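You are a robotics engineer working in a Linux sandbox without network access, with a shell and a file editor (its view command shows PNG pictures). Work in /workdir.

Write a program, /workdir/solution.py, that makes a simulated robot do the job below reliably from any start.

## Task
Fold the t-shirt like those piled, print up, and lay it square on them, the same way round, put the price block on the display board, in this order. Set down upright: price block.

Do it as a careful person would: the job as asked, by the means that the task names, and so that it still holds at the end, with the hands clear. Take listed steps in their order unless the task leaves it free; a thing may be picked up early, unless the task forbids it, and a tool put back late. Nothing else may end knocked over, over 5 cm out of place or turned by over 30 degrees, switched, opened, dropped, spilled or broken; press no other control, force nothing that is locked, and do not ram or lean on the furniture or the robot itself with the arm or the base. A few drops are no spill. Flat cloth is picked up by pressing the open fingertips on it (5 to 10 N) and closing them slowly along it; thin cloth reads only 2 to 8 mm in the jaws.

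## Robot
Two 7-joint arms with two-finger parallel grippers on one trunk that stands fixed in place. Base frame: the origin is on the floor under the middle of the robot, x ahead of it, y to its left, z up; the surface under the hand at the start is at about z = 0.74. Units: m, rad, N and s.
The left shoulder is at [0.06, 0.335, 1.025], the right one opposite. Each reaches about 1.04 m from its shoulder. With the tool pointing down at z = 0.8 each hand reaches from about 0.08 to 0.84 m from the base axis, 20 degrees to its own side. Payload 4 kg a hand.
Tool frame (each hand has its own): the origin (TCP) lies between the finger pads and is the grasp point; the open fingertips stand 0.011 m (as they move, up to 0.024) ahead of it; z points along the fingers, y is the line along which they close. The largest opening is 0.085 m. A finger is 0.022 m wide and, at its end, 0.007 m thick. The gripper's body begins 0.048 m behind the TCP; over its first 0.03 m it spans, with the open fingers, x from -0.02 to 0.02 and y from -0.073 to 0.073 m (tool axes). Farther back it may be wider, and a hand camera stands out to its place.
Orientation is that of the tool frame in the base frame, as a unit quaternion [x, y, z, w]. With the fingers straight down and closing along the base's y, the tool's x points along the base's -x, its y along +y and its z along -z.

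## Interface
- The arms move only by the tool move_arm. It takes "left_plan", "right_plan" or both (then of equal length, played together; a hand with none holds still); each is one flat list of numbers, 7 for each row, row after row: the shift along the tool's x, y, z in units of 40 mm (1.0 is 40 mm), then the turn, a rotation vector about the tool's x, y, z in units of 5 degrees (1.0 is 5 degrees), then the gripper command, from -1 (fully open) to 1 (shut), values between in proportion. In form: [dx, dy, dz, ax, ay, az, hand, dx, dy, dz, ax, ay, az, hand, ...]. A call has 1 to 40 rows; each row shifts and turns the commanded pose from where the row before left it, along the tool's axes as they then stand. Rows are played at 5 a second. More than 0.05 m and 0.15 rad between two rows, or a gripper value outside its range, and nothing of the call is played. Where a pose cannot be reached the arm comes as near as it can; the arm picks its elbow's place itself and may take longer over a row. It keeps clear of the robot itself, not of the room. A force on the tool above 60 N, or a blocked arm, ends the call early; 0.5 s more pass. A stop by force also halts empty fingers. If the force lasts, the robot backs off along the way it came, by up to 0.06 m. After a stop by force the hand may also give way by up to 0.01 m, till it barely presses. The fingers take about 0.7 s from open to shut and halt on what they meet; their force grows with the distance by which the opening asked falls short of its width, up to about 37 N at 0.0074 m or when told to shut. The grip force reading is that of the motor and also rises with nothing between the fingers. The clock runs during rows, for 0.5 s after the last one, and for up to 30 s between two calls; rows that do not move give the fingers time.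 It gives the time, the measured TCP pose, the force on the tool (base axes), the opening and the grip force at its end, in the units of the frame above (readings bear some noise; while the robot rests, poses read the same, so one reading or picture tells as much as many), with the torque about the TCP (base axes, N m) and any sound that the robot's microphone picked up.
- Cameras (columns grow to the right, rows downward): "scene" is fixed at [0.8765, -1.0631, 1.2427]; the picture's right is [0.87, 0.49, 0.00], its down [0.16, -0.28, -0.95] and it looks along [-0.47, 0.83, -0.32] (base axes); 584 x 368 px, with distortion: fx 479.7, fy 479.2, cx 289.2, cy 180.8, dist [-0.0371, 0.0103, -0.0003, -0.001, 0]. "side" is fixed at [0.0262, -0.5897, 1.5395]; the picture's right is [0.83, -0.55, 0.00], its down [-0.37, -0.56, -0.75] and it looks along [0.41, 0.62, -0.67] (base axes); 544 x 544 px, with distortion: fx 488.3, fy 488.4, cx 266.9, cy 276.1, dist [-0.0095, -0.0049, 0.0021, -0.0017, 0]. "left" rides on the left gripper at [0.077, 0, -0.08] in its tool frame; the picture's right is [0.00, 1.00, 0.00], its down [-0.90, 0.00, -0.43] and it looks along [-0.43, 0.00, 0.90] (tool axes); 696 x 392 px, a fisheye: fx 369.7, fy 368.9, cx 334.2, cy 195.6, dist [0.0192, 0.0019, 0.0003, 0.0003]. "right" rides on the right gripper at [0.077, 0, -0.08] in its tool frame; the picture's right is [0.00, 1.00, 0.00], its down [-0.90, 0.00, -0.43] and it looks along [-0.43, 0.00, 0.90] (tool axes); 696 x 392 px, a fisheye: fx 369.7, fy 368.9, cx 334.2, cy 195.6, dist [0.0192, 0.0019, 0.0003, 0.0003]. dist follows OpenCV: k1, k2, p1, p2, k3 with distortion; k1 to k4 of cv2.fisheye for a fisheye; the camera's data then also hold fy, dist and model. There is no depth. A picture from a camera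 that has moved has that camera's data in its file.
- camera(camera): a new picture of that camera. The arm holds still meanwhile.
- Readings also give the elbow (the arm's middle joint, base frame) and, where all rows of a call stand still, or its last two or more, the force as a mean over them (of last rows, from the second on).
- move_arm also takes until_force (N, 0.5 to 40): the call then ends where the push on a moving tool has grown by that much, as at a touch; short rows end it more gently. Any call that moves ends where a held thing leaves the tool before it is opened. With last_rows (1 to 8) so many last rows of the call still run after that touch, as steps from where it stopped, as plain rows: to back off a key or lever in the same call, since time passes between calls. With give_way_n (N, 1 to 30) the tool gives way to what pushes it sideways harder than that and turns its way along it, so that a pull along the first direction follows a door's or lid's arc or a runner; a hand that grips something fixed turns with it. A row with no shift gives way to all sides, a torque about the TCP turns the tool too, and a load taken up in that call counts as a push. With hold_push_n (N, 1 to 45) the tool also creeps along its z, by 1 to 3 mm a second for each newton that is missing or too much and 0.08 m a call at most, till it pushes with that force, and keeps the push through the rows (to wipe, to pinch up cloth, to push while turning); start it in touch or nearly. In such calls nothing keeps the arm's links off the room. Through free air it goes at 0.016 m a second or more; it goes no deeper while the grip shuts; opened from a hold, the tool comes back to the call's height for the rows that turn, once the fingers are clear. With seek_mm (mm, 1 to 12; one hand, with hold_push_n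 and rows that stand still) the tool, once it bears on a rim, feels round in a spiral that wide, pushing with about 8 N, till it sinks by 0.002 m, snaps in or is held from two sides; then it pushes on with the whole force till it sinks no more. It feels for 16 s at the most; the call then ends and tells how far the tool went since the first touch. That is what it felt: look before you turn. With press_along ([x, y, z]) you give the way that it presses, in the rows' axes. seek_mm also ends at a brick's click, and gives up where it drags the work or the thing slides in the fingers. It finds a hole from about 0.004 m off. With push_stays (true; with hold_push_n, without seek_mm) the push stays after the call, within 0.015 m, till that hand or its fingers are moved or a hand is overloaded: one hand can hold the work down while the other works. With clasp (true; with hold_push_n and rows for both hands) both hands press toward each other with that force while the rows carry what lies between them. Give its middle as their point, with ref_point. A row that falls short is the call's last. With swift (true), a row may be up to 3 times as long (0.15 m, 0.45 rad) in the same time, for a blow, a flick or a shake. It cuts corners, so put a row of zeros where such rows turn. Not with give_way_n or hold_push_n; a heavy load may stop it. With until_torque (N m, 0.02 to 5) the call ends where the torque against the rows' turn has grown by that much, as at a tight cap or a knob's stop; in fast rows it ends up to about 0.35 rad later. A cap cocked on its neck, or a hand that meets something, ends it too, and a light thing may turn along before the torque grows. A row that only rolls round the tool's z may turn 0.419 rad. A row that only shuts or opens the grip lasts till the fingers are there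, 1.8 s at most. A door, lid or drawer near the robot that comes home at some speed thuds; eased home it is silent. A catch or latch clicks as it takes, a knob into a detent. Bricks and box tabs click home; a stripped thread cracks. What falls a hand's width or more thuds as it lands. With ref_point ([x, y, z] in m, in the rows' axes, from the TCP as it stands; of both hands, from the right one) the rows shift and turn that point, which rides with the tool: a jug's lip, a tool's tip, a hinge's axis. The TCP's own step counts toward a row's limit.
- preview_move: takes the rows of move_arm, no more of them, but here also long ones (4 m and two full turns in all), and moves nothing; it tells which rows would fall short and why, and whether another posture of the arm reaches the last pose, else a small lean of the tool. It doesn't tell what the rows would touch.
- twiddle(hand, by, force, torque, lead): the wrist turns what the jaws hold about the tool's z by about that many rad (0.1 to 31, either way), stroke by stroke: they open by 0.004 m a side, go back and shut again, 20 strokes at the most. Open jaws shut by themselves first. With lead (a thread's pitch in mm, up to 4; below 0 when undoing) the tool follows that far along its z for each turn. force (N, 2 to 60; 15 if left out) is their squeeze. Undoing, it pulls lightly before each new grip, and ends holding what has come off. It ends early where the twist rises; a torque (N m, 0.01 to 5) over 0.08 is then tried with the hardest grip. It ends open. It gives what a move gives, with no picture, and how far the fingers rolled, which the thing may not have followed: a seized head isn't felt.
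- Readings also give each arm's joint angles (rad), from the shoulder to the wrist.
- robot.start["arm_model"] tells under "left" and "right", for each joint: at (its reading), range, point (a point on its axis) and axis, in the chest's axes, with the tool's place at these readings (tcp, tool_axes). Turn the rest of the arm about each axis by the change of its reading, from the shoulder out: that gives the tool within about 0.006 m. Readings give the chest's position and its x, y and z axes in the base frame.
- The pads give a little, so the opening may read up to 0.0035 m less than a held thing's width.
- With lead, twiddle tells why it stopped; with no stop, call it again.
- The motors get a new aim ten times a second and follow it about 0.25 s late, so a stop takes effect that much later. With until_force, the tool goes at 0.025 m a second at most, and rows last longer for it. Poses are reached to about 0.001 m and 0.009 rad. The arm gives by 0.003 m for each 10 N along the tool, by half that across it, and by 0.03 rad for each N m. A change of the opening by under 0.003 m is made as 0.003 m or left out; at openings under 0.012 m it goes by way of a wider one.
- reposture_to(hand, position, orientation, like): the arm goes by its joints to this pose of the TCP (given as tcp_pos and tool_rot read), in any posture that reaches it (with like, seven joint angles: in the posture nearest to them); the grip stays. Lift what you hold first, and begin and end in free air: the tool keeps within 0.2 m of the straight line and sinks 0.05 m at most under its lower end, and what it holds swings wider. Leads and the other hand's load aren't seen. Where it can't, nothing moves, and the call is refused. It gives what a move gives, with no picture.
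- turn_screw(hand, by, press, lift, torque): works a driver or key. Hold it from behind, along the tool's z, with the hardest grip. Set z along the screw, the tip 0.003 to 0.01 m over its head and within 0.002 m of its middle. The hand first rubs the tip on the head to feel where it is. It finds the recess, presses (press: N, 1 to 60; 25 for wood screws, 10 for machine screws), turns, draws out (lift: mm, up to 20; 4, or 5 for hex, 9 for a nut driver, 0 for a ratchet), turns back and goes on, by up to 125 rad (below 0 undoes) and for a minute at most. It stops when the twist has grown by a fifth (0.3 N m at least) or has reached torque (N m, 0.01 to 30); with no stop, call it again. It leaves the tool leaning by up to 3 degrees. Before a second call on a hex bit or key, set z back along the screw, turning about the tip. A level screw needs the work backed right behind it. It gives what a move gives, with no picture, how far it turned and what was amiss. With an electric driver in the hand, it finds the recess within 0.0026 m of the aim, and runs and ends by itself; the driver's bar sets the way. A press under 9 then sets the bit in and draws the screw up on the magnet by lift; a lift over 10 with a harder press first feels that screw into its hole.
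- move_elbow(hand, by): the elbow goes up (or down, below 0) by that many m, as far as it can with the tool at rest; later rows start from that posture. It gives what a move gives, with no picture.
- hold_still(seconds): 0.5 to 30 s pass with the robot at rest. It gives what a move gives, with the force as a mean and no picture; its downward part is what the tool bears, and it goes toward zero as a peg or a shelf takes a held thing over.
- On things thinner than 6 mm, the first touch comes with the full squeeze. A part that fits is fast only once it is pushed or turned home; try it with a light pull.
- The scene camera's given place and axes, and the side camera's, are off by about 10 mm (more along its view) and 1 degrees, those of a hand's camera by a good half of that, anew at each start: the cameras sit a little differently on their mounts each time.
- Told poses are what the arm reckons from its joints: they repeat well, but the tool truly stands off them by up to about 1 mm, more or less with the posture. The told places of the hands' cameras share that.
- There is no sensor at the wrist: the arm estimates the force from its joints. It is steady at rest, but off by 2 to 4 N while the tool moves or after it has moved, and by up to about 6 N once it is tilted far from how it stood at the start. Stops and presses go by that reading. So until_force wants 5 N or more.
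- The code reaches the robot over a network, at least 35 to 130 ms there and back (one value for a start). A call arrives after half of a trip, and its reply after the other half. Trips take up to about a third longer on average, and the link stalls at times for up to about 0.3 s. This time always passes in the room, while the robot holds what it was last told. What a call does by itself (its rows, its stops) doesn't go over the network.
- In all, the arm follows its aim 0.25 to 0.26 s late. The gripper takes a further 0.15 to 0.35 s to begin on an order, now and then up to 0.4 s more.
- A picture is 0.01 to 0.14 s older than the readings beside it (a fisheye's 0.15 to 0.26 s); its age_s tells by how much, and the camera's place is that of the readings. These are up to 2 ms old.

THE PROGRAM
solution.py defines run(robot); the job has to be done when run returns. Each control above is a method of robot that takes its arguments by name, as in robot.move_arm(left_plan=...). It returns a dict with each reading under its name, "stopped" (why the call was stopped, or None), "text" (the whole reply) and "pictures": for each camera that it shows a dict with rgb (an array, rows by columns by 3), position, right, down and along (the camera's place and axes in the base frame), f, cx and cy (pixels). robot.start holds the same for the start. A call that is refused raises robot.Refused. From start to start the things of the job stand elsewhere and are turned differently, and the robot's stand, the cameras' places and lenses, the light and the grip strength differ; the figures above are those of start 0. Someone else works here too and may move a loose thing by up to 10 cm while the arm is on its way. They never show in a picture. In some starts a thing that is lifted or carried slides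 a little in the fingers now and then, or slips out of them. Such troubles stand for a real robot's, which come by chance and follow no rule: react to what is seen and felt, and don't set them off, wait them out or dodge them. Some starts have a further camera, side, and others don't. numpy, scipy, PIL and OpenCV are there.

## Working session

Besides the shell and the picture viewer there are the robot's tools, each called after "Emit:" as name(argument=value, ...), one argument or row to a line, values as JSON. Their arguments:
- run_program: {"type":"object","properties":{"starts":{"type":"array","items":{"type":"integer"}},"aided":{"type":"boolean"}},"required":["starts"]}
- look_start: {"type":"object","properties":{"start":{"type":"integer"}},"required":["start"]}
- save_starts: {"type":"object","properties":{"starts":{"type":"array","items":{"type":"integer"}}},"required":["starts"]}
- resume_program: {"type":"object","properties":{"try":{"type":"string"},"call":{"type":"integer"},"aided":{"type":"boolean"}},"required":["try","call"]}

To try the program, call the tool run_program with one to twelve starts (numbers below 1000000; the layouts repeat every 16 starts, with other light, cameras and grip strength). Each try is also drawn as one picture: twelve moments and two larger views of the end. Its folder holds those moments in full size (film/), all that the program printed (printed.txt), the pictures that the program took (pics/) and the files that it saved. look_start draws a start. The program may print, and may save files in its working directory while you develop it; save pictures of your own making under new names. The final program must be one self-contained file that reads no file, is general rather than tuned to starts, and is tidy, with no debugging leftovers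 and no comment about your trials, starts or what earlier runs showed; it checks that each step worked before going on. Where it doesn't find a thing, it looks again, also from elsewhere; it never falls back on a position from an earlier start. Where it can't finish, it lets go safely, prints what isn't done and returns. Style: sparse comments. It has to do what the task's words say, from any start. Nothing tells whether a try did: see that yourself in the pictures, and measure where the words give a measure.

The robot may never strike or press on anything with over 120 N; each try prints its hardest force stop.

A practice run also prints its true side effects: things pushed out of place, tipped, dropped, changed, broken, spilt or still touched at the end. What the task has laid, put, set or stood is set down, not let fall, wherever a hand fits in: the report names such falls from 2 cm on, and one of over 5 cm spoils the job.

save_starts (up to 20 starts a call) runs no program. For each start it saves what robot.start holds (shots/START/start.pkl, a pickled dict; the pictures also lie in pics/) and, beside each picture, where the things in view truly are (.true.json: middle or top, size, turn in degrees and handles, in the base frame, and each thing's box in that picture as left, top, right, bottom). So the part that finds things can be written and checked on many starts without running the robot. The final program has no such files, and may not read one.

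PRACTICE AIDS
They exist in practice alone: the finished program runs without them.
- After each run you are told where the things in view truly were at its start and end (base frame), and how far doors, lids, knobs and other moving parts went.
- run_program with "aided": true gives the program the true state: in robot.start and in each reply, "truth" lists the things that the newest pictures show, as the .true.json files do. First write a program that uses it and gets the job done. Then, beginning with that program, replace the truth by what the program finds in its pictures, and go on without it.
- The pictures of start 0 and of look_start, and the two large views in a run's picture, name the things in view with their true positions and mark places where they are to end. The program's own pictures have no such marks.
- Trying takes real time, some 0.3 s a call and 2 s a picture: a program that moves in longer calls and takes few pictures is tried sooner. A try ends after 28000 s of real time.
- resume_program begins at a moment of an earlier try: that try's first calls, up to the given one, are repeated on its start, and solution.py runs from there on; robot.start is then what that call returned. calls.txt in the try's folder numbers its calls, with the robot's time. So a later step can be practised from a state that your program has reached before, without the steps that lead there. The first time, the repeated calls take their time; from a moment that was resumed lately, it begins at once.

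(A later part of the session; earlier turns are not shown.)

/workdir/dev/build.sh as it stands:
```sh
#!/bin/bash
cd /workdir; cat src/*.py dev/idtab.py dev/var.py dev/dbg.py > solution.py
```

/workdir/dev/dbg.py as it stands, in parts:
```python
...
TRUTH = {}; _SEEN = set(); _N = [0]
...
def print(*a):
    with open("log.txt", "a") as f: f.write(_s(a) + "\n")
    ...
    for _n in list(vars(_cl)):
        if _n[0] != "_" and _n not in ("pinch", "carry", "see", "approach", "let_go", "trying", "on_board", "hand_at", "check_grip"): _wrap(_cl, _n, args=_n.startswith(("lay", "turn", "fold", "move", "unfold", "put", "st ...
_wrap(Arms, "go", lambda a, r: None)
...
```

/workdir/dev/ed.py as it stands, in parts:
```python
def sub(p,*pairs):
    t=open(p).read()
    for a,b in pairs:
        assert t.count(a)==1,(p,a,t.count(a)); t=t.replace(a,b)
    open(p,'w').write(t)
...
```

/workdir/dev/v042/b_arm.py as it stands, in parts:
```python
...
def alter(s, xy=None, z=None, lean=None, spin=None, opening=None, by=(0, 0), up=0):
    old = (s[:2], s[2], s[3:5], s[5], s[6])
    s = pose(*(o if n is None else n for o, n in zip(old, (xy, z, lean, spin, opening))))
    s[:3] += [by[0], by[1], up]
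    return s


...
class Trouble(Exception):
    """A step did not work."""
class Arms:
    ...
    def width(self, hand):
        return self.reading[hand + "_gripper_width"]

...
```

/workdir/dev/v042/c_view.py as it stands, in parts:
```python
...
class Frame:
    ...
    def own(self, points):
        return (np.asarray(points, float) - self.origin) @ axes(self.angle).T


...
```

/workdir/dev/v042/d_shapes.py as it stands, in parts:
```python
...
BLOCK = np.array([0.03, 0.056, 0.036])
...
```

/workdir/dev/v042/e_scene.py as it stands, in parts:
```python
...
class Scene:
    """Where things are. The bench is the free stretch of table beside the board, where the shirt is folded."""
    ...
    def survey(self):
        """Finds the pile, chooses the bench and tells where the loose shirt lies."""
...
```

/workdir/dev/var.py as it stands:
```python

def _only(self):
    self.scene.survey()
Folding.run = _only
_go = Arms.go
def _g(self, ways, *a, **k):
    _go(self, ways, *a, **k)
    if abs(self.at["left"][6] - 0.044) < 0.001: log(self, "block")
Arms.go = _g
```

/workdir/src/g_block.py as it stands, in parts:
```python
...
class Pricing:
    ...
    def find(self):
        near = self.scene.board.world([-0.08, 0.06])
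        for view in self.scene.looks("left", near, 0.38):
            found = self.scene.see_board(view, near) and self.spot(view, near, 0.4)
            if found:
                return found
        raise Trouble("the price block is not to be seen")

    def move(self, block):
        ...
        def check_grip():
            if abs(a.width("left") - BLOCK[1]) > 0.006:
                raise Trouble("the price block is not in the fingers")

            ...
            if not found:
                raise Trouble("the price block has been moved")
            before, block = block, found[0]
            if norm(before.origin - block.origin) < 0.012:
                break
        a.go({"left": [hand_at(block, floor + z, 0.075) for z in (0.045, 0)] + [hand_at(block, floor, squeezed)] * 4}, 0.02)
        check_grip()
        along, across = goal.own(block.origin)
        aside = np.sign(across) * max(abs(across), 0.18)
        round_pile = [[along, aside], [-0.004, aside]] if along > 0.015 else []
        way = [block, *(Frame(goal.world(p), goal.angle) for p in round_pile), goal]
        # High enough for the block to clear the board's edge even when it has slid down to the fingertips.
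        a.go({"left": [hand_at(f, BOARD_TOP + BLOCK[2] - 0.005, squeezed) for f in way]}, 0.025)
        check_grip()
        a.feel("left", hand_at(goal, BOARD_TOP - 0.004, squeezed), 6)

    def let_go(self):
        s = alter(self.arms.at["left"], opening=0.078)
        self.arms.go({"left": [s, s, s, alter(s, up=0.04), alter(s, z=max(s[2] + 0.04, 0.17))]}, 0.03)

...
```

Emit:
run_program(
  starts=[53,59,71,76,111,136,162],
  aided=true,
)

```text
start 53: the program ran to its end; ended at 9 s after 5 calls; force stops 0; side effects: none; picture: runs/043_start53/film.png
truly, at the start (base frame, m): yellow t-shirt middle [0.505, -0.268, 0.772], its own corners (two of the hem, then the upper outer ends) [[0.426, -0.275, 0.741], [0.498, -0.265, 0.741], [0.557, -0.365, 0.741], [0.448, -0.193, 0.741]], the middle of its top edge [0.589, -0.289, 0.745], 21% lying open; price block middle [0.472, 0.503, 0.758], turned -101.0 degrees; display board top [0.426, 0.291, 0.752], turned -88.0 degrees; folded yellow t-shirt middle [0.589, 0.295, 0.783], turned -87.0 degrees; folded yellow t-shirt middle [0.592, 0.299, 0.762], turned -88.0 degrees; display board middle [0.556, 0.296, 0.746], turned -88.0 degrees
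truly, at the end (base frame, m): yellow t-shirt middle [0.505, -0.268, 0.772], its own corners (two of the hem, then the upper outer ends) [[0.426, -0.275, 0.741], [0.498, -0.265, 0.741], [0.557, -0.365, 0.741], [0.448, -0.193, 0.741]], the middle of its top edge [0.589, -0.289, 0.745], 21% lying open; price block middle [0.472, 0.503, 0.758], turned -101.0 degrees; display board top [0.426, 0.291, 0.752], turned -88.0 degrees; folded yellow t-shirt middle [0.589, 0.295, 0.783], turned -87.0 degrees; display board middle [0.556, 0.296, 0.746], turned -88.0 degrees; folded yellow t-shirt middle [0.592, 0.299, 0.762], turned -88.0 degrees

start 59: the program ran to its end; ended at 14 s after 6 calls; force stops 0; side effects: none; picture: runs/043_start59/film.png
truly, at the start (base frame, m): yellow t-shirt middle [0.592, -0.377, 0.772], its own corners (two of the hem, then the upper outer ends) [[0.514, -0.393, 0.741], [0.584, -0.375, 0.741], [0.655, -0.467, 0.741], [0.526, -0.309, 0.741]], the middle of its top edge [0.678, -0.387, 0.745], 21% lying open; price block middle [0.478, 0.461, 0.758], turned -99.0 degrees; display board top [0.424, 0.271, 0.752], turned -99.0 degrees; folded yellow t-shirt middle [0.585, 0.242, 0.783], turned -99.0 degrees; folded yellow t-shirt middle [0.588, 0.245, 0.762], turned -100.0 degrees; display board middle [0.553, 0.25, 0.746], turned -99.0 degrees
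truly, at the end (base frame, m): yellow t-shirt middle [0.592, -0.377, 0.772], its own corners (two of the hem, then the upper outer ends) [[0.514, -0.393, 0.741], [0.584, -0.375, 0.741], [0.655, -0.467, 0.741], [0.526, -0.309, 0.741]], the middle of its top edge [0.678, -0.387, 0.745], 21% lying open; price block middle [0.478, 0.461, 0.758], turned -99.0 degrees; display board top [0.424, 0.271, 0.752], turned -99.0 degrees; folded yellow t-shirt middle [0.585, 0.242, 0.783], turned -99.0 degrees; display board middle [0.553, 0.25, 0.746], turned -99.0 degrees; folded yellow t-shirt middle [0.588, 0.245, 0.762], turned -100.0 degrees

start 71: the program ran to its end; ended at 8 s after 6 calls; force stops 0; side effects: none; picture: runs/043_start71/film.png
truly, at the start (base frame, m): yellow t-shirt middle [0.389, -0.446, 0.772], its own corners (two of the hem, then the upper outer ends) [[0.313, -0.467, 0.741], [0.382, -0.444, 0.741], [0.458, -0.532, 0.741], [0.32, -0.382, 0.741]], the middle of its top edge [0.476, -0.451, 0.745], 21% lying open; price block middle [0.358, 0.454, 0.758], turned -83.0 degrees; display board top [0.311, 0.197, 0.752], turned -93.0 degrees; folded yellow t-shirt middle [0.474, 0.187, 0.783], turned -92.0 degrees; folded yellow t-shirt middle [0.477, 0.19, 0.762], turned -94.0 degrees; display board middle [0.441, 0.191, 0.746], turned -93.0 degrees
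truly, at the end (base frame, m): yellow t-shirt middle [0.389, -0.446, 0.772], its own corners (two of the hem, then the upper outer ends) [[0.313, -0.467, 0.741], [0.382, -0.444, 0.741], [0.458, -0.532, 0.741], [0.32, -0.382, 0.741]], the middle of its top edge [0.476, -0.451, 0.745], 21% lying open; price block middle [0.358, 0.454, 0.758], turned -83.0 degrees; display board top [0.311, 0.197, 0.752], turned -93.0 degrees; folded yellow t-shirt middle [0.474, 0.187, 0.783], turned -92.0 degrees; display board middle [0.441, 0.191, 0.746], turned -93.0 degrees; folded yellow t-shirt middle [0.477, 0.19, 0.762], turned -94.0 degrees

start 76: the program ran to its end; ended at 5 s after 4 calls; force stops 0; side effects: none; picture: runs/043_start76/film.png
truly, at the start (base frame, m): yellow t-shirt middle [0.678, -0.338, 0.772], its own corners (two of the hem, then the upper outer ends) [[0.599, -0.327, 0.741], [0.672, -0.334, 0.741], [0.707, -0.445, 0.741], [0.639, -0.252, 0.741]], the middle of its top edge [0.756, -0.377, 0.745], 21% lying open; price block middle [0.588, 0.545, 0.758], turned -91.0 degrees; display board top [0.509, 0.3, 0.752], turned -93.0 degrees; folded yellow t-shirt middle [0.672, 0.289, 0.783], turned -92.0 degrees; display board middle [0.639, 0.293, 0.746], turned -93.0 degrees; folded yellow t-shirt middle [0.675, 0.292, 0.762], turned -94.0 degrees
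truly, at the end (base frame, m): yellow t-shirt middle [0.678, -0.338, 0.772], its own corners (two of the hem, then the upper outer ends) [[0.599, -0.327, 0.741], [0.672, -0.334, 0.741], [0.707, -0.445, 0.741], [0.639, -0.252, 0.741]], the middle of its top edge [0.756, -0.377, 0.745], 21% lying open; price block middle [0.588, 0.545, 0.758], turned -91.0 degrees; display board top [0.509, 0.3, 0.752], turned -93.0 degrees; folded yellow t-shirt middle [0.672, 0.289, 0.783], turned -92.0 degrees; display board middle [0.639, 0.293, 0.746], turned -93.0 degrees; folded yellow t-shirt middle [0.675, 0.292, 0.762], turned -94.0 degrees

start 111: the program ran to its end; ended at 9 s after 6 calls; force stops 0; side effects: none; picture: runs/043_start111/film.png
truly, at the start (base frame, m): yellow t-shirt middle [0.459, -0.403, 0.772], its own corners (two of the hem, then the upper outer ends) [[0.382, -0.422, 0.741], [0.452, -0.401, 0.741], [0.526, -0.491, 0.741], [0.392, -0.337, 0.741]], the middle of its top edge [0.546, -0.411, 0.745], 21% lying open; price block middle [0.43, 0.504, 0.758], turned -69.0 degrees; display board top [0.365, 0.31, 0.752], turned -93.0 degrees; folded yellow t-shirt middle [0.528, 0.298, 0.783], turned -93.0 degrees; folded yellow t-shirt middle [0.531, 0.301, 0.762], turned -94.0 degrees; display board middle [0.495, 0.302, 0.746], turned -93.0 degrees
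truly, at the end (base frame, m): yellow t-shirt middle [0.459, -0.403, 0.772], its own corners (two of the hem, then the upper outer ends) [[0.382, -0.422, 0.741], [0.452, -0.401, 0.741], [0.526, -0.491, 0.741], [0.392, -0.337, 0.741]], the middle of its top edge [0.546, -0.411, 0.745], 21% lying open; price block middle [0.43, 0.504, 0.758], turned -69.0 degrees; display board top [0.365, 0.31, 0.752], turned -93.0 degrees; folded yellow t-shirt middle [0.528, 0.298, 0.783], turned -93.0 degrees; display board middle [0.495, 0.302, 0.746], turned -93.0 degrees; folded yellow t-shirt middle [0.531, 0.301, 0.762], turned -94.0 degrees

start 136: the program ran to its end; ended at 12 s after 6 calls; force stops 0; side effects: none; picture: runs/043_start136/film.png
truly, at the start (base frame, m): yellow t-shirt middle [0.563, -0.428, 0.772], its own corners (two of the hem, then the upper outer ends) [[0.484, -0.43, 0.741], [0.557, -0.425, 0.741], [0.609, -0.529, 0.741], [0.511, -0.35, 0.741]], the middle of its top edge [0.647, -0.454, 0.745], 20% lying open; price block middle [0.456, 0.411, 0.758], turned -96.0 degrees; display board top [0.423, 0.177, 0.752], turned -83.0 degrees; folded yellow t-shirt middle [0.585, 0.196, 0.783], turned -82.0 degrees; folded yellow t-shirt middle [0.587, 0.2, 0.762], turned -83.0 degrees; display board middle [0.552, 0.194, 0.746], turned -83.0 degrees
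truly, at the end (base frame, m): yellow t-shirt middle [0.563, -0.428, 0.772], its own corners (two of the hem, then the upper outer ends) [[0.484, -0.43, 0.741], [0.557, -0.425, 0.741], [0.609, -0.529, 0.741], [0.511, -0.35, 0.741]], the middle of its top edge [0.647, -0.454, 0.745], 20% lying open; price block middle [0.456, 0.411, 0.758], turned -96.0 degrees; display board top [0.423, 0.177, 0.752], turned -83.0 degrees; folded yellow t-shirt middle [0.585, 0.196, 0.783], turned -82.0 degrees; display board middle [0.552, 0.194, 0.746], turned -83.0 degrees; folded yellow t-shirt middle [0.587, 0.2, 0.762], turned -83.0 degrees

start 162: the program ran to its end; ended at 11 s after 5 calls; force stops 0; side effects: none; picture: runs/043_start162/film.png
truly, at the start (base frame, m): yellow t-shirt middle [0.652, -0.438, 0.772], its own corners (two of the hem, then the upper outer ends) [[0.573, -0.447, 0.741], [0.645, -0.435, 0.741], [0.707, -0.534, 0.741], [0.592, -0.365, 0.741]], the middle of its top edge [0.737, -0.456, 0.745], 21% lying open; price block middle [0.511, 0.403, 0.758], turned -84.0 degrees; display board top [0.46, 0.152, 0.752], turned -87.0 degrees; folded yellow t-shirt middle [0.624, 0.158, 0.783], turned -86.0 degrees; display board middle [0.59, 0.158, 0.746], turned -87.0 degrees; folded yellow t-shirt middle [0.626, 0.161, 0.762], turned -88.0 degrees
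truly, at the end (base frame, m): yellow t-shirt middle [0.652, -0.438, 0.772], its own corners (two of the hem, then the upper outer ends) [[0.573, -0.447, 0.741], [0.645, -0.435, 0.741], [0.707, -0.534, 0.741], [0.592, -0.365, 0.741]], the middle of its top edge [0.737, -0.456, 0.745], 21% lying open; price block middle [0.511, 0.403, 0.758], turned -84.0 degrees; display board top [0.46, 0.152, 0.752], turned -87.0 degrees; folded yellow t-shirt middle [0.624, 0.158, 0.783], turned -86.0 degrees; display board middle [0.59, 0.158, 0.746], turned -87.0 degrees; folded yellow t-shirt middle [0.626, 0.161, 0.762], turned -88.0 degrees
```

```bash
cd /workdir && tail -5 runs/043_start53/log.txt
```

```text
  File "solution.py", line 1063, in hand_at
    return pose(frame.origin, z + 0.007, (lean if tilt is None else tilt) * frame.ahead, frame.angle, opening)
                ^^^^^^^^^^^^
AttributeError: 'function' object has no attribute 'origin'
```

```bash
cd /workdir && sed -i 's/"on_board", "hand_at"/"on_board", "goal", "hand_at"/' dev/dbg.py && dev/build.sh
```

```text
(no output)
```

Emit:
run_program(
  starts=[53,59,71,76,111,136,162],
  aided=true,
)

```text
start 53: the program ran to its end; ended at 28 s after 15 calls; force stops 0; side effects: none; picture: runs/044_start53/film.png
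truly, at the start (base frame, m): yellow t-shirt middle [0.505, -0.268, 0.772], its own corners (two of the hem, then the upper outer ends) [[0.426, -0.275, 0.741], [0.498, -0.265, 0.741], [0.557, -0.365, 0.741], [0.448, -0.193, 0.741]], the middle of its top edge [0.589, -0.289, 0.745], 21% lying open; price block middle [0.472, 0.503, 0.758], turned -101.0 degrees; display board top [0.426, 0.291, 0.752], turned -88.0 degrees; folded yellow t-shirt middle [0.589, 0.295, 0.783], turned -87.0 degrees; folded yellow t-shirt middle [0.592, 0.299, 0.762], turned -88.0 degrees; display board middle [0.556, 0.296, 0.746], turned -88.0 degrees
truly, at the end (base frame, m): yellow t-shirt middle [0.505, -0.268, 0.772], its own corners (two of the hem, then the upper outer ends) [[0.426, -0.275, 0.741], [0.498, -0.265, 0.741], [0.557, -0.365, 0.741], [0.448, -0.193, 0.741]], the middle of its top edge [0.589, -0.289, 0.745], 21% lying open; price block middle [0.424, 0.29, 0.77], turned -88.0 degrees; display board top [0.426, 0.291, 0.752], turned -88.0 degrees; folded yellow t-shirt middle [0.589, 0.295, 0.783], turned -87.0 degrees; display board middle [0.556, 0.296, 0.746], turned -88.0 degrees; folded yellow t-shirt middle [0.592, 0.299, 0.762], turned -88.0 degrees

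start 59: the program ran to its end; ended at 30 s after 16 calls; force stops 0; side effects: none; picture: runs/044_start59/film.png
truly, at the start (base frame, m): yellow t-shirt middle [0.592, -0.377, 0.772], its own corners (two of the hem, then the upper outer ends) [[0.514, -0.393, 0.741], [0.584, -0.375, 0.741], [0.655, -0.467, 0.741], [0.526, -0.309, 0.741]], the middle of its top edge [0.678, -0.387, 0.745], 21% lying open; price block middle [0.478, 0.461, 0.758], turned -99.0 degrees; display board top [0.424, 0.271, 0.752], turned -99.0 degrees; folded yellow t-shirt middle [0.585, 0.242, 0.783], turned -99.0 degrees; folded yellow t-shirt middle [0.588, 0.245, 0.762], turned -100.0 degrees; display board middle [0.553, 0.25, 0.746], turned -99.0 degrees
truly, at the end (base frame, m): yellow t-shirt middle [0.592, -0.377, 0.772], its own corners (two of the hem, then the upper outer ends) [[0.514, -0.393, 0.741], [0.584, -0.375, 0.741], [0.655, -0.467, 0.741], [0.526, -0.309, 0.741]], the middle of its top edge [0.678, -0.387, 0.745], 21% lying open; price block middle [0.425, 0.275, 0.77], turned -99.0 degrees; display board top [0.424, 0.271, 0.752], turned -99.0 degrees; folded yellow t-shirt middle [0.585, 0.242, 0.783], turned -99.0 degrees; display board middle [0.553, 0.25, 0.746], turned -99.0 degrees; folded yellow t-shirt middle [0.588, 0.245, 0.762], turned -100.0 degrees

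start 71: the program ran to its end; ended at 26 s after 16 calls; force stops 0; side effects: none; picture: runs/044_start71/film.png
truly, at the start (base frame, m): yellow t-shirt middle [0.389, -0.446, 0.772], its own corners (two of the hem, then the upper outer ends) [[0.313, -0.467, 0.741], [0.382, -0.444, 0.741], [0.458, -0.532, 0.741], [0.32, -0.382, 0.741]], the middle of its top edge [0.476, -0.451, 0.745], 21% lying open; price block middle [0.358, 0.454, 0.758], turned -83.0 degrees; display board top [0.311, 0.197, 0.752], turned -93.0 degrees; folded yellow t-shirt middle [0.474, 0.187, 0.783], turned -92.0 degrees; folded yellow t-shirt middle [0.477, 0.19, 0.762], turned -94.0 degrees; display board middle [0.441, 0.191, 0.746], turned -93.0 degrees
truly, at the end (base frame, m): yellow t-shirt middle [0.389, -0.446, 0.772], its own corners (two of the hem, then the upper outer ends) [[0.313, -0.467, 0.741], [0.382, -0.444, 0.741], [0.458, -0.532, 0.741], [0.32, -0.382, 0.741]], the middle of its top edge [0.476, -0.451, 0.745], 21% lying open; price block middle [0.315, 0.198, 0.77], turned -93.0 degrees; display board top [0.311, 0.197, 0.752], turned -93.0 degrees; folded yellow t-shirt middle [0.474, 0.187, 0.783], turned -92.0 degrees; display board middle [0.441, 0.191, 0.746], turned -93.0 degrees; folded yellow t-shirt middle [0.477, 0.19, 0.762], turned -94.0 degrees

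start 76: the program ran to its end; ended at 21 s after 13 calls; force stops 0; side effects: none; picture: runs/044_start76/film.png
truly, at the start (base frame, m): yellow t-shirt middle [0.678, -0.338, 0.772], its own corners (two of the hem, then the upper outer ends) [[0.599, -0.327, 0.741], [0.672, -0.334, 0.741], [0.707, -0.445, 0.741], [0.639, -0.252, 0.741]], the middle of its top edge [0.756, -0.377, 0.745], 21% lying open; price block middle [0.588, 0.545, 0.758], turned -91.0 degrees; display board top [0.509, 0.3, 0.752], turned -93.0 degrees; folded yellow t-shirt middle [0.672, 0.289, 0.783], turned -92.0 degrees; display board middle [0.639, 0.293, 0.746], turned -93.0 degrees; folded yellow t-shirt middle [0.675, 0.292, 0.762], turned -94.0 degrees
truly, at the end (base frame, m): yellow t-shirt middle [0.678, -0.338, 0.772], its own corners (two of the hem, then the upper outer ends) [[0.599, -0.327, 0.741], [0.672, -0.334, 0.741], [0.707, -0.445, 0.741], [0.639, -0.252, 0.741]], the middle of its top edge [0.756, -0.377, 0.745], 21% lying open; price block middle [0.509, 0.298, 0.77], turned -93.0 degrees; display board top [0.509, 0.3, 0.752], turned -93.0 degrees; folded yellow t-shirt middle [0.672, 0.289, 0.783], turned -92.0 degrees; display board middle [0.639, 0.293, 0.746], turned -93.0 degrees; folded yellow t-shirt middle [0.675, 0.292, 0.762], turned -94.0 degrees

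start 111: the program ran to its end; ended at 27 s after 16 calls; force stops 0; side effects: none; picture: runs/044_start111/film.png
truly, at the start (base frame, m): yellow t-shirt middle [0.459, -0.403, 0.772], its own corners (two of the hem, then the upper outer ends) [[0.382, -0.422, 0.741], [0.452, -0.401, 0.741], [0.526, -0.491, 0.741], [0.392, -0.337, 0.741]], the middle of its top edge [0.546, -0.411, 0.745], 21% lying open; price block middle [0.43, 0.504, 0.758], turned -69.0 degrees; display board top [0.365, 0.31, 0.752], turned -93.0 degrees; folded yellow t-shirt middle [0.528, 0.298, 0.783], turned -93.0 degrees; folded yellow t-shirt middle [0.531, 0.301, 0.762], turned -94.0 degrees; display board middle [0.495, 0.302, 0.746], turned -93.0 degrees
truly, at the end (base frame, m): yellow t-shirt middle [0.459, -0.403, 0.772], its own corners (two of the hem, then the upper outer ends) [[0.382, -0.422, 0.741], [0.452, -0.401, 0.741], [0.526, -0.491, 0.741], [0.392, -0.337, 0.741]], the middle of its top edge [0.546, -0.411, 0.745], 21% lying open; price block middle [0.363, 0.31, 0.77], turned -93.0 degrees; display board top [0.365, 0.31, 0.752], turned -93.0 degrees; folded yellow t-shirt middle [0.528, 0.298, 0.783], turned -93.0 degrees; display board middle [0.495, 0.302, 0.746], turned -93.0 degrees; folded yellow t-shirt middle [0.531, 0.301, 0.762], turned -94.0 degrees

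start 136: the program ran to its end; ended at 30 s after 16 calls; force stops 0; side effects: none; picture: runs/044_start136/film.png
truly, at the start (base frame, m): yellow t-shirt middle [0.563, -0.428, 0.772], its own corners (two of the hem, then the upper outer ends) [[0.484, -0.43, 0.741], [0.557, -0.425, 0.741], [0.609, -0.529, 0.741], [0.511, -0.35, 0.741]], the middle of its top edge [0.647, -0.454, 0.745], 20% lying open; price block middle [0.456, 0.411, 0.758], turned -96.0 degrees; display board top [0.423, 0.177, 0.752], turned -83.0 degrees; folded yellow t-shirt middle [0.585, 0.196, 0.783], turned -82.0 degrees; folded yellow t-shirt middle [0.587, 0.2, 0.762], turned -83.0 degrees; display board middle [0.552, 0.194, 0.746], turned -83.0 degrees
truly, at the end (base frame, m): yellow t-shirt middle [0.563, -0.428, 0.772], its own corners (two of the hem, then the upper outer ends) [[0.484, -0.43, 0.741], [0.557, -0.425, 0.741], [0.609, -0.529, 0.741], [0.511, -0.35, 0.741]], the middle of its top edge [0.647, -0.454, 0.745], 20% lying open; price block middle [0.422, 0.177, 0.77], turned -83.0 degrees; display board top [0.423, 0.177, 0.752], turned -83.0 degrees; folded yellow t-shirt middle [0.585, 0.196, 0.783], turned -82.0 degrees; display board middle [0.552, 0.194, 0.746], turned -83.0 degrees; folded yellow t-shirt middle [0.587, 0.2, 0.762], turned -83.0 degrees

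start 162: the program ran to its end; ended at 27 s after 14 calls; force stops 0; side effects: none; picture: runs/044_start162/film.png
truly, at the start (base frame, m): yellow t-shirt middle [0.652, -0.438, 0.772], its own corners (two of the hem, then the upper outer ends) [[0.573, -0.447, 0.741], [0.645, -0.435, 0.741], [0.707, -0.534, 0.741], [0.592, -0.365, 0.741]], the middle of its top edge [0.737, -0.456, 0.745], 21% lying open; price block middle [0.511, 0.403, 0.758], turned -84.0 degrees; display board top [0.46, 0.152, 0.752], turned -87.0 degrees; folded yellow t-shirt middle [0.624, 0.158, 0.783], turned -86.0 degrees; display board middle [0.59, 0.158, 0.746], turned -87.0 degrees; folded yellow t-shirt middle [0.626, 0.161, 0.762], turned -88.0 degrees
truly, at the end (base frame, m): yellow t-shirt middle [0.652, -0.438, 0.772], its own corners (two of the hem, then the upper outer ends) [[0.573, -0.447, 0.741], [0.645, -0.435, 0.741], [0.707, -0.534, 0.741], [0.592, -0.365, 0.741]], the middle of its top edge [0.737, -0.456, 0.745], 21% lying open; price block middle [0.461, 0.155, 0.77], turned -87.0 degrees; display board top [0.46, 0.152, 0.752], turned -87.0 degrees; folded yellow t-shirt middle [0.624, 0.158, 0.783], turned -86.0 degrees; display board middle [0.59, 0.158, 0.746], turned -87.0 degrees; folded yellow t-shirt middle [0.626, 0.161, 0.762], turned -88.0 degrees
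```

```bash
cd /workdir && for s in 53 59 71 76 111 136 162; do echo == $s; grep "^block\|Trouble in m\|!!\|Not done\|^find" runs/044_start$s/log.txt | cut -d'|' -f1,2 | cut -c1-130; done
```

```text
== 53
find [0.473, 0.501] -10.7 True #5
block t=13 real=21 | l at=[0.474, 0.501, 0.007] w=55.9 F=[2.8, -0.1, -0.6] o=[8, -2, -11] 
block t=17 real=26 | l at=[0.427, 0.291, 0.05] w=55.9 F=[1.9, 1.5, -0.1] o=[8, 0, 2] 
block t=20 real=31 | l at=[0.427, 0.291, 0.015] w=55.9 F=[1.2, 0.0, 0.7] o=[8, 0, 2] 
find [0.425, 0.29] 1.0 True #14
== 59
find [0.481, 0.461] -8.0 True #6
block t=18 real=27 | l at=[0.482, 0.461, 0.007] w=55.9 F=[0.1, -0.5, 1.4] o=[8, -1, -9] 
block t=22 real=33 | l at=[0.428, 0.273, 0.05] w=55.9 F=[0.7, -0.7, -2.1] o=[8, -1, -9] 
   !! 11 stopped in row 12 (left hand): the force on the tool changed by as much as was asked; the commanded pose now lies on the 
block t=25 real=39 | l at=[0.427, 0.274, 0.02] w=55.9 F=[1.2, -0.9, -0.4] o=[8, -1, -9] 
find [0.428, 0.277] -9.0 True #15
== 71
find [0.362, 0.453] 5.9 True #6
block t=14 real=21 | l at=[0.36, 0.453, 0.007] w=56.0 F=[0.5, -0.5, -1.0] o=[-8, -1, 6] 
block t=17 real=27 | l at=[0.315, 0.198, 0.05] w=56.0 F=[0.0, 1.3, -0.1] o=[-8, 0, -3] 
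block t=20 real=32 | l at=[0.315, 0.198, 0.015] w=56.0 F=[1.0, 0.5, 2.3] o=[-8, 0, -3] 
find [0.319, 0.199] -3.7 True #15
== 76
find [0.585, 0.541] -1.1 True #4
block t=10 real=17 | l at=[0.589, 0.544, 0.007] w=56.2 F=[-1.5, 3.2, 1.6] o=[8, 0, 0] 
block t=14 real=23 | l at=[0.509, 0.298, 0.05] w=56.2 F=[-1.3, 1.1, -1.7] o=[8, 0, -3] 
   !! 9 stopped in row 12 (left hand): the force on the tool changed by as much as was asked; the commanded pose now lies on the r
block t=17 real=29 | l at=[0.51, 0.298, 0.02] w=56.2 F=[-1.3, 1.6, 1.8] o=[8, 0, -3] 
find [0.508, 0.298] -3.6 True #12
== 111
find [0.429, 0.503] 20.8 True #6
block t=14 real=21 | l at=[0.432, 0.506, 0.007] w=56.1 F=[-0.4, -0.1, -0.6] o=[-4, -1, 21] 
block t=18 real=27 | l at=[0.366, 0.309, 0.05] w=56.1 F=[0.5, 0.5, -0.5] o=[-4, 0, -3] 
   !! 11 stopped in row 12 (left hand): the force on the tool changed by as much as was asked; the commanded pose now lies on the 
block t=21 real=32 | l at=[0.367, 0.31, 0.019] w=56.1 F=[0.4, 0.3, 0.4] o=[-4, 0, -3] 
find [0.364, 0.311] -3.5 True #15
== 136
find [0.458, 0.408] -4.7 True #6
block t=17 real=25 | l at=[0.46, 0.41, 0.007] w=56.1 F=[1.7, 0.5, 2.2] o=[8, -1, -6] 
block t=21 real=32 | l at=[0.425, 0.177, 0.05] w=56.1 F=[1.7, 0.2, 0.7] o=[8, 1, 7] 
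   !! 11 stopped in row 12 (left hand): the force on the tool changed by as much as was asked; the commanded pose now lies on the 
block t=24 real=36 | l at=[0.424, 0.178, 0.02] w=56.1 F=[1.5, -0.6, 2.1] o=[8, 1, 7] 
find [0.423, 0.177] 5.8 True #15
== 162
find [0.513, 0.403] 5.2 True #5
block t=16 real=25 | l at=[0.514, 0.402, 0.007] w=56.0 F=[-1.0, -0.5, 0.1] o=[8, 1, 5] 
block t=20 real=31 | l at=[0.462, 0.154, 0.05] w=56.0 F=[-1.0, -0.6, -0.4] o=[8, 0, 3] 
   !! 10 stopped in row 12 (left hand): the force on the tool changed by as much as was asked; the commanded pose now lies on the 
block t=23 real=37 | l at=[0.463, 0.155, 0.02] w=56.0 F=[-0.5, 0.0, 1.2] o=[8, 1, 3] 
find [0.463, 0.157] 1.4 True #13
```

```bash
cd /workdir && cat > dev/var_block.py <<'E'

def run(robot):
    sc = Scene(robot, Arms(robot)); sc.survey(); a = sc.arms
    P = Pricing(sc); home, _ = P.find()
    rng = np.random.default_rng(int(robot.start["left_tcp_pos"][0] * 1e4))
    class Back(Pricing):
        goal = home
    play = a.play
    for k, at in enumerate([0.2, 0.15, 0.135, 0.12, 0.105, 0.05]):
        at += rng.uniform(-0.007, 0.007)
        armed = [1]
        def p2(tracks, **o):
            t = tracks.get("left")
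            if armed and t and abs(t[-1][2] - 0.05) < 0.002 and abs(t[-1][6] - 0.044) < 0.001:
                armed.pop()
                i = int(np.argmin([abs(sc.board.own(s[:2])[1] - at - 0.035) for s in t]))
                t = t[:i] + [alter(s, opening=0.062) for s in t[i:i + 4]]
                play({"left": t}); raise Trouble("imitated slip")
            return play(tracks, **o)
        a.play = p2
        print("DROP at", at)
        try: P.run()
        except Trouble as e:
            print("FAILED", str(e)); return
        a.play = play
        B = Back(sc); B.move(B.find()[0]); B.let_go()
_f = Pricing.find
def _find(self):
    r = _f(self)
    t = TRUTH.get("price block"); print("   true", self.scene.board.own(t["centre"][:2]), str({k: v for k, v in t.items() if k in ("centre", "size", "turn", "yaw_deg", "tilt", "upright")}))
    return r
Pricing.find = _find
E
cp dev/var_block.py dev/var.py; dev/build.sh
```

```text
(no output)
```

Emit:
run_program(
  starts=[0,2,6,7],
  aided=true,
)

```text
start 0: the program ran to its end; ended at 43 s after 34 calls; force stops 0; side effects: tee price tipped; tee price on the floor; tee price was dropped, not set down; picture: runs/045_start0/film.png
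truly, at the start (base frame, m): yellow t-shirt middle [0.53, -0.367, 0.772], its own corners (two of the hem, then the upper outer ends) [[0.456, -0.396, 0.741], [0.523, -0.366, 0.741], [0.608, -0.445, 0.741], [0.454, -0.311, 0.741]], the middle of its top edge [0.617, -0.363, 0.745], 20% lying open; price block middle [0.403, 0.467, 0.758], turned -84.0 degrees; display board top [0.376, 0.209, 0.752], turned -74.0 degrees; folded yellow t-shirt middle [0.534, 0.253, 0.783], turned -73.0 degrees; folded yellow t-shirt middle [0.536, 0.256, 0.762], turned -74.0 degrees; display board middle [0.501, 0.245, 0.746], turned -74.0 degrees
truly, at the end (base frame, m): yellow t-shirt middle [0.53, -0.367, 0.772], its own corners (two of the hem, then the upper outer ends) [[0.456, -0.396, 0.741], [0.523, -0.366, 0.741], [0.608, -0.445, 0.741], [0.454, -0.311, 0.741]], the middle of its top edge [0.617, -0.363, 0.745], 20% lying open; price block middle [0.294, 0.873, 0.015], turned 114.0 degrees; display board top [0.376, 0.209, 0.752], turned -74.0 degrees

start 2: the program ran to its end; ended at 258 s after 156 calls; force stops 0; side effects: none; picture: runs/045_start2/film.png
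truly, at the start (base frame, m): yellow t-shirt middle [0.652, -0.438, 0.772], its own corners (two of the hem, then the upper outer ends) [[0.573, -0.447, 0.741], [0.645, -0.435, 0.741], [0.707, -0.534, 0.741], [0.592, -0.365, 0.741]], the middle of its top edge [0.737, -0.456, 0.745], 21% lying open; price block middle [0.511, 0.403, 0.758], turned -84.0 degrees; display board top [0.46, 0.152, 0.752], turned -87.0 degrees; folded yellow t-shirt middle [0.624, 0.158, 0.783], turned -86.0 degrees; display board middle [0.59, 0.158, 0.746], turned -87.0 degrees; folded yellow t-shirt middle [0.626, 0.161, 0.762], turned -88.0 degrees
truly, at the end (base frame, m): yellow t-shirt middle [0.652, -0.438, 0.772], its own corners (two of the hem, then the upper outer ends) [[0.573, -0.447, 0.741], [0.645, -0.435, 0.741], [0.707, -0.534, 0.741], [0.592, -0.365, 0.741]], the middle of its top edge [0.737, -0.456, 0.745], 21% lying open; price block middle [0.512, 0.401, 0.758], turned -84.0 degrees; display board top [0.46, 0.152, 0.752], turned -87.0 degrees; folded yellow t-shirt middle [0.624, 0.158, 0.783], turned -86.0 degrees; display board middle [0.59, 0.158, 0.746], turned -87.0 degrees; folded yellow t-shirt middle [0.626, 0.161, 0.762], turned -88.0 degrees

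start 6: the program ran to its end; ended at 183 s after 117 calls; force stops 0; side effects: none; picture: runs/045_start6/film.png
truly, at the start (base frame, m): yellow t-shirt middle [0.707, -0.388, 0.772], its own corners (two of the hem, then the upper outer ends) [[0.63, -0.367, 0.741], [0.701, -0.383, 0.741], [0.722, -0.497, 0.741], [0.679, -0.298, 0.741]], the middle of its top edge [0.779, -0.436, 0.745], 20% lying open; price block middle [0.599, 0.504, 0.758], turned -114.0 degrees; display board top [0.57, 0.258, 0.752], turned -95.0 degrees
truly, at the end (base frame, m): yellow t-shirt middle [0.707, -0.388, 0.772], its own corners (two of the hem, then the upper outer ends) [[0.63, -0.367, 0.741], [0.701, -0.383, 0.741], [0.722, -0.497, 0.741], [0.679, -0.298, 0.741]], the middle of its top edge [0.779, -0.436, 0.745], 20% lying open; price block middle [0.589, 0.395, 0.765], turned -96.0 degrees; display board top [0.57, 0.258, 0.752], turned -95.0 degrees; folded yellow t-shirt middle [0.732, 0.24, 0.783], turned -95.0 degrees; display board middle [0.699, 0.246, 0.746], turned -95.0 degrees; folded yellow t-shirt middle [0.735, 0.243, 0.762], turned -96.0 degrees

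start 7: the program ran to its end; ended at 294 s after 186 calls; force stops 0; side effects: tee price tipped; price block was let fall 4 cm into its place; picture: runs/045_start7/film.png
truly, at the start (base frame, m): yellow t-shirt middle [0.389, -0.446, 0.772], its own corners (two of the hem, then the upper outer ends) [[0.313, -0.467, 0.741], [0.382, -0.444, 0.741], [0.458, -0.532, 0.741], [0.32, -0.382, 0.741]], the middle of its top edge [0.476, -0.451, 0.745], 21% lying open; price block middle [0.358, 0.454, 0.758], turned -83.0 degrees; display board top [0.311, 0.197, 0.752], turned -93.0 degrees; folded yellow t-shirt middle [0.474, 0.187, 0.783], turned -92.0 degrees; folded yellow t-shirt middle [0.477, 0.19, 0.762], turned -94.0 degrees; display board middle [0.441, 0.191, 0.746], turned -93.0 degrees
truly, at the end (base frame, m): yellow t-shirt middle [0.389, -0.446, 0.772], its own corners (two of the hem, then the upper outer ends) [[0.313, -0.467, 0.741], [0.382, -0.444, 0.741], [0.458, -0.532, 0.741], [0.32, -0.382, 0.741]], the middle of its top edge [0.476, -0.451, 0.745], 21% lying open; price block middle [0.296, 0.336, 0.768], turned 73.0 degrees; display board top [0.311, 0.191, 0.752], turned -92.0 degrees; folded yellow t-shirt middle [0.474, 0.184, 0.783], turned -91.0 degrees; display board middle [0.441, 0.187, 0.746], turned -92.0 degrees; folded yellow t-shirt middle [0.477, 0.187, 0.762], turned -93.0 degrees
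```

```bash
cd /workdir && for s in 0 2 6 7; do echo == $s; grep "DROP\|FAILED\|Trouble in m\|Not done\|   true\|^find\|Error" runs/045_start$s/log.txt | grep -A2 "FAILED\|Trouble\|Error" | grep -v "^--\|imitated" | cut -c1-150; done
```

```text
== 0
FAILED the price block is not to be seen
== 2
   true [-0.129, 0.245] {'centre': [0.451, 0.397, 0.758], 'size': [0.056, 0.03, 0.036], 'tilt': 0}
find [0.453, 0.396] 11.2 True #14
   true [-0.107, 0.163] {'centre': [0.478, 0.317, 0.758], 'size': [0.056, 0.03, 0.036], 'tilt': 0}
find [0.48, 0.316] 12.7 True #39
   true [-0.136, 0.157] {'centre': [0.449, 0.308, 0.758], 'size': [0.056, 0.03, 0.036], 'tilt': 0}
find [0.45, 0.306] -8.4 True #64
   true [-0.134, 0.147] {'centre': [0.451, 0.298, 0.758], 'size': [0.056, 0.03, 0.036], 'tilt': 0}
find [0.452, 0.296] 7.0 True #89
   true [-0.12, 0.134] {'centre': [0.466, 0.287, 0.765], 'size': [0.056, 0.03, 0.036], 'tilt': 15}
find [0.468, 0.289] 12.9 True #114
   true [-0.132, 0.049] {'centre': [0.458, 0.202, 0.77], 'size': [0.056, 0.03, 0.036], 'tilt': 0}
find [0.46, 0.203] 3.7 True #139
== 6
   true [-0.128, 0.246] {'centre': [0.596, 0.503, 0.758], 'size': [0.056, 0.03, 0.036], 'tilt': 0}
find [0.597, 0.501] -21.6 True #13
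   true [-0.13, 0.171] {'centre': [0.587, 0.429, 0.758], 'size': [0.056, 0.03, 0.036], 'tilt': 0}
find [0.588, 0.428] -21.9 True #42
   true [-0.138, 0.152] {'centre': [0.578, 0.41, 0.758], 'size': [0.056, 0.03, 0.036], 'tilt': 0}
find [0.58, 0.408] -18.7 True #67
   true [-0.128, 0.139] {'centre': [0.586, 0.398, 0.764], 'size': [0.056, 0.03, 0.036], 'tilt': 14}
find [0.587, 0.4] -2.7 True #92
Trouble in move the price block is not in the fingers
   true [-0.127, 0.138] {'centre': [0.588, 0.397, 0.764], 'size': [0.056, 0.03, 0.036], 'tilt': 14}
find [0.588, 0.399] -4.2 True #98
Trouble in move the price block is not in the fingers
   true [-0.126, 0.138] {'centre': [0.588, 0.396, 0.764], 'size': [0.056, 0.03, 0.036], 'tilt': 14}
find [0.589, 0.397] -4.7 True #104
Trouble in move the price block is not in the fingers
   true [-0.126, 0.137] {'centre': [0.588, 0.395, 0.764], 'size': [0.056, 0.03, 0.036], 'tilt': 14}
find [0.588, 0.397] -5.4 True #110
Trouble in move the price block is not in the fingers
   true [-0.125, 0.137] {'centre': [0.589, 0.395, 0.765], 'size': [0.056, 0.03, 0.036], 'tilt': 15}
find [0.589, 0.396] -5.8 True #116
FAILED the price block would not stay in the fingers
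== 7
   true [-0.139, 0.23] {'centre': [0.314, 0.431, 0.758], 'size': [0.056, 0.03, 0.036], 'tilt': 0}
find [0.314, 0.433] -8.7 True #17
   true [-0.12, 0.179] {'centre': [0.33, 0.379, 0.758], 'size': [0.056, 0.03, 0.036], 'tilt': 0}
find [0.33, 0.381] -7.6 True #46
Trouble in move stopped in row 10 (left hand): the held thing left the tool; the commanded pose is now the measured one
   true [-0.136, 0.07] {'centre': [0.309, 0.271, 0.77], 'size': [0.056, 0.03, 0.036], 'tilt': 0}
find [0.309, 0.273] -23.6 True #54
   true [-0.134, 0.15] {'centre': [0.315, 0.351, 0.758], 'size': [0.056, 0.03, 0.036], 'tilt': 0}
find [0.315, 0.353] 1.5 True #83
Trouble in move the price block is not in the fingers
   true [-0.116, 0.014] {'centre': [0.326, 0.214, 0.77], 'size': [0.056, 0.03, 0.036], 'tilt': 0}
find [0.326, 0.218] 11.7 True #91
   true [-0.14, 0.147] {'centre': [0.309, 0.348, 0.758], 'size': [0.056, 0.03, 0.036], 'tilt': 0}
find [0.309, 0.35] 4.7 True #120
   true [-0.137, 0.135] {'centre': [0.312, 0.337, 0.764], 'size': [0.056, 0.03, 0.036], 'tilt': 15}
find [0.312, 0.341] -6.1 True #149
Trouble in move the price block is not in the fingers
   true [-0.141, 0.13] {'centre': [0.308, 0.332, 0.765], 'size': [0.056, 0.03, 0.036], 'tilt': 16}
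find [0.308, 0.337] -8.0 True #156
Trouble in move the price block is not in the fingers
   true [-0.142, 0.127] {'centre': [0.306, 0.329, 0.766], 'size': [0.056, 0.03, 0.036], 'tilt': 17}
find [0.304, 0.333] -7.9 True #163
Trouble in move the price block is not in the fingers
   true [-0.141, 0.131] {'centre': [0.305, 0.327, 0.768], 'size': [0.056, 0.03, 0.036], 'tilt': 90}
find [0.303, 0.332] -5.0 True #170
Trouble in move the price block is not in the fingers
   true [-0.15, 0.14] {'centre': [0.296, 0.336, 0.768], 'size': [0.056, 0.03, 0.036], 'tilt': 90}
find [0.294, 0.341] -16.7 True #185
FAILED the price block would not stay in the fingers
```

```bash
cd /workdir && python3 - <<'E'
import cv2,glob,numpy as np
L=sorted(glob.glob('runs/045_start0/pics/*_left.png'))[1:5]+sorted(glob.glob('runs/045_start6/pics/*_left.png'))[-3:-1]
ims=[cv2.resize(cv2.imread(f),None,fx=.7,fy=.7) for f in L]
cv2.imwrite('/tmp/tb.jpg',np.vstack([np.hstack(ims[i:i+3]) for i in (0,3)]))
E
head -22 runs/045_start0/log.txt | grep -v "   pic" | cut -c1-150
```

```text
board [0.503, 0.243] 16.6 pile [0.537, 0.251] 17.7
bench [0.39, -0.241] 9.7
spot [0.404, 0.463] 5.2 True #6
   true [-0.033, 0.242] {'centre': [0.403, 0.467, 0.758], 'size': [0.056, 0.03, 0.036], 'tilt': 0}
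find [0.404, 0.463] 5.2 True #6
DROP at 0.198
spot [0.404, 0.463] 5.3 True #9
   true [-0.033, 0.242] {'centre': [0.403, 0.467, 0.758], 'size': [0.056, 0.03, 0.036], 'tilt': 0}
find [0.404, 0.463] 5.3 True #9
>move #9  [0.404, 0.463] 5.3
spot [0.446, 0.511] 8.6 True #11
spot [0.464, 0.531] 7.9 True #13
spot [0.464, 0.532] 7.0 True #15
   !! 17 heard: thud [0.068, 0.452, 0.309, 2.299, -0.295, 0.536, 0.19] [-0.834, 0.827, -0.192, 0.815, 0.009, 1.62, 0.696]
Trouble in go imitated slip
Trouble in move imitated slip
```

View /tmp/tb.jpg

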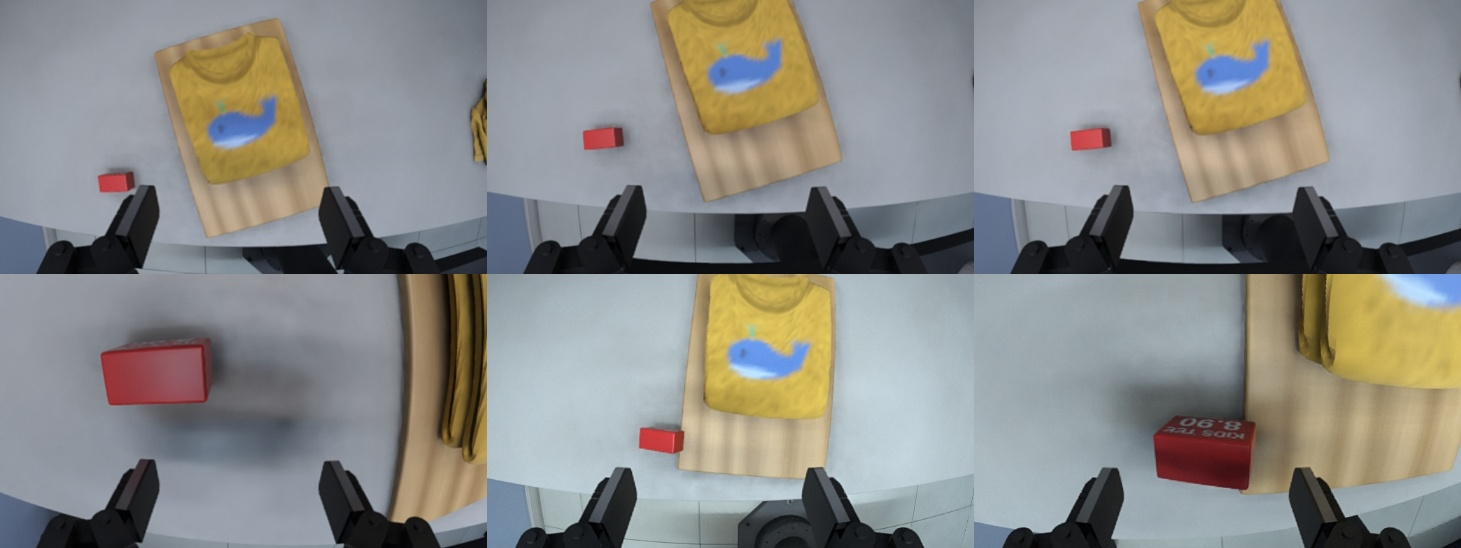

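```bash
cd /workdir && python3 - <<'E'
import sys; sys.path.insert(0,'dev')
from ed import sub
sub('src/g_block.py',
('''        aside = np.sign(across) * max(abs(across), 0.18)
        round_pile = [[along, aside], [-0.004, aside]] if along > 0.015 else []
''','''        aside = np.sign(across) * 0.165
        round_pile = [[along, max(across, aside, key=abs)], [0.004, aside]] if along > 0.015 else []
'''),
('''if abs(a.width("left") - BLOCK[1]) > 0.006:''','''if not -0.006 < a.width("left") - BLOCK[1] < 0.012:'''))
sub('dev/var_block.py',("[0.2, 0.15, 0.135, 0.12, 0.105, 0.05]","[0.17, 0.112, 0.105, 0.095, 0.085, 0.075]"))
E
cat >> dev/var_block.py <<'E'
_go = Arms.go
def _g(self, ways, *a, **k):
    _go(self, ways, *a, **k)
    if abs(self.at["left"][6] - 0.044) < 0.001: print("width", self.width("left"))
Arms.go = _g
E
cp dev/var_block.py dev/var.py; dev/build.sh
```

```text
(no output)
```

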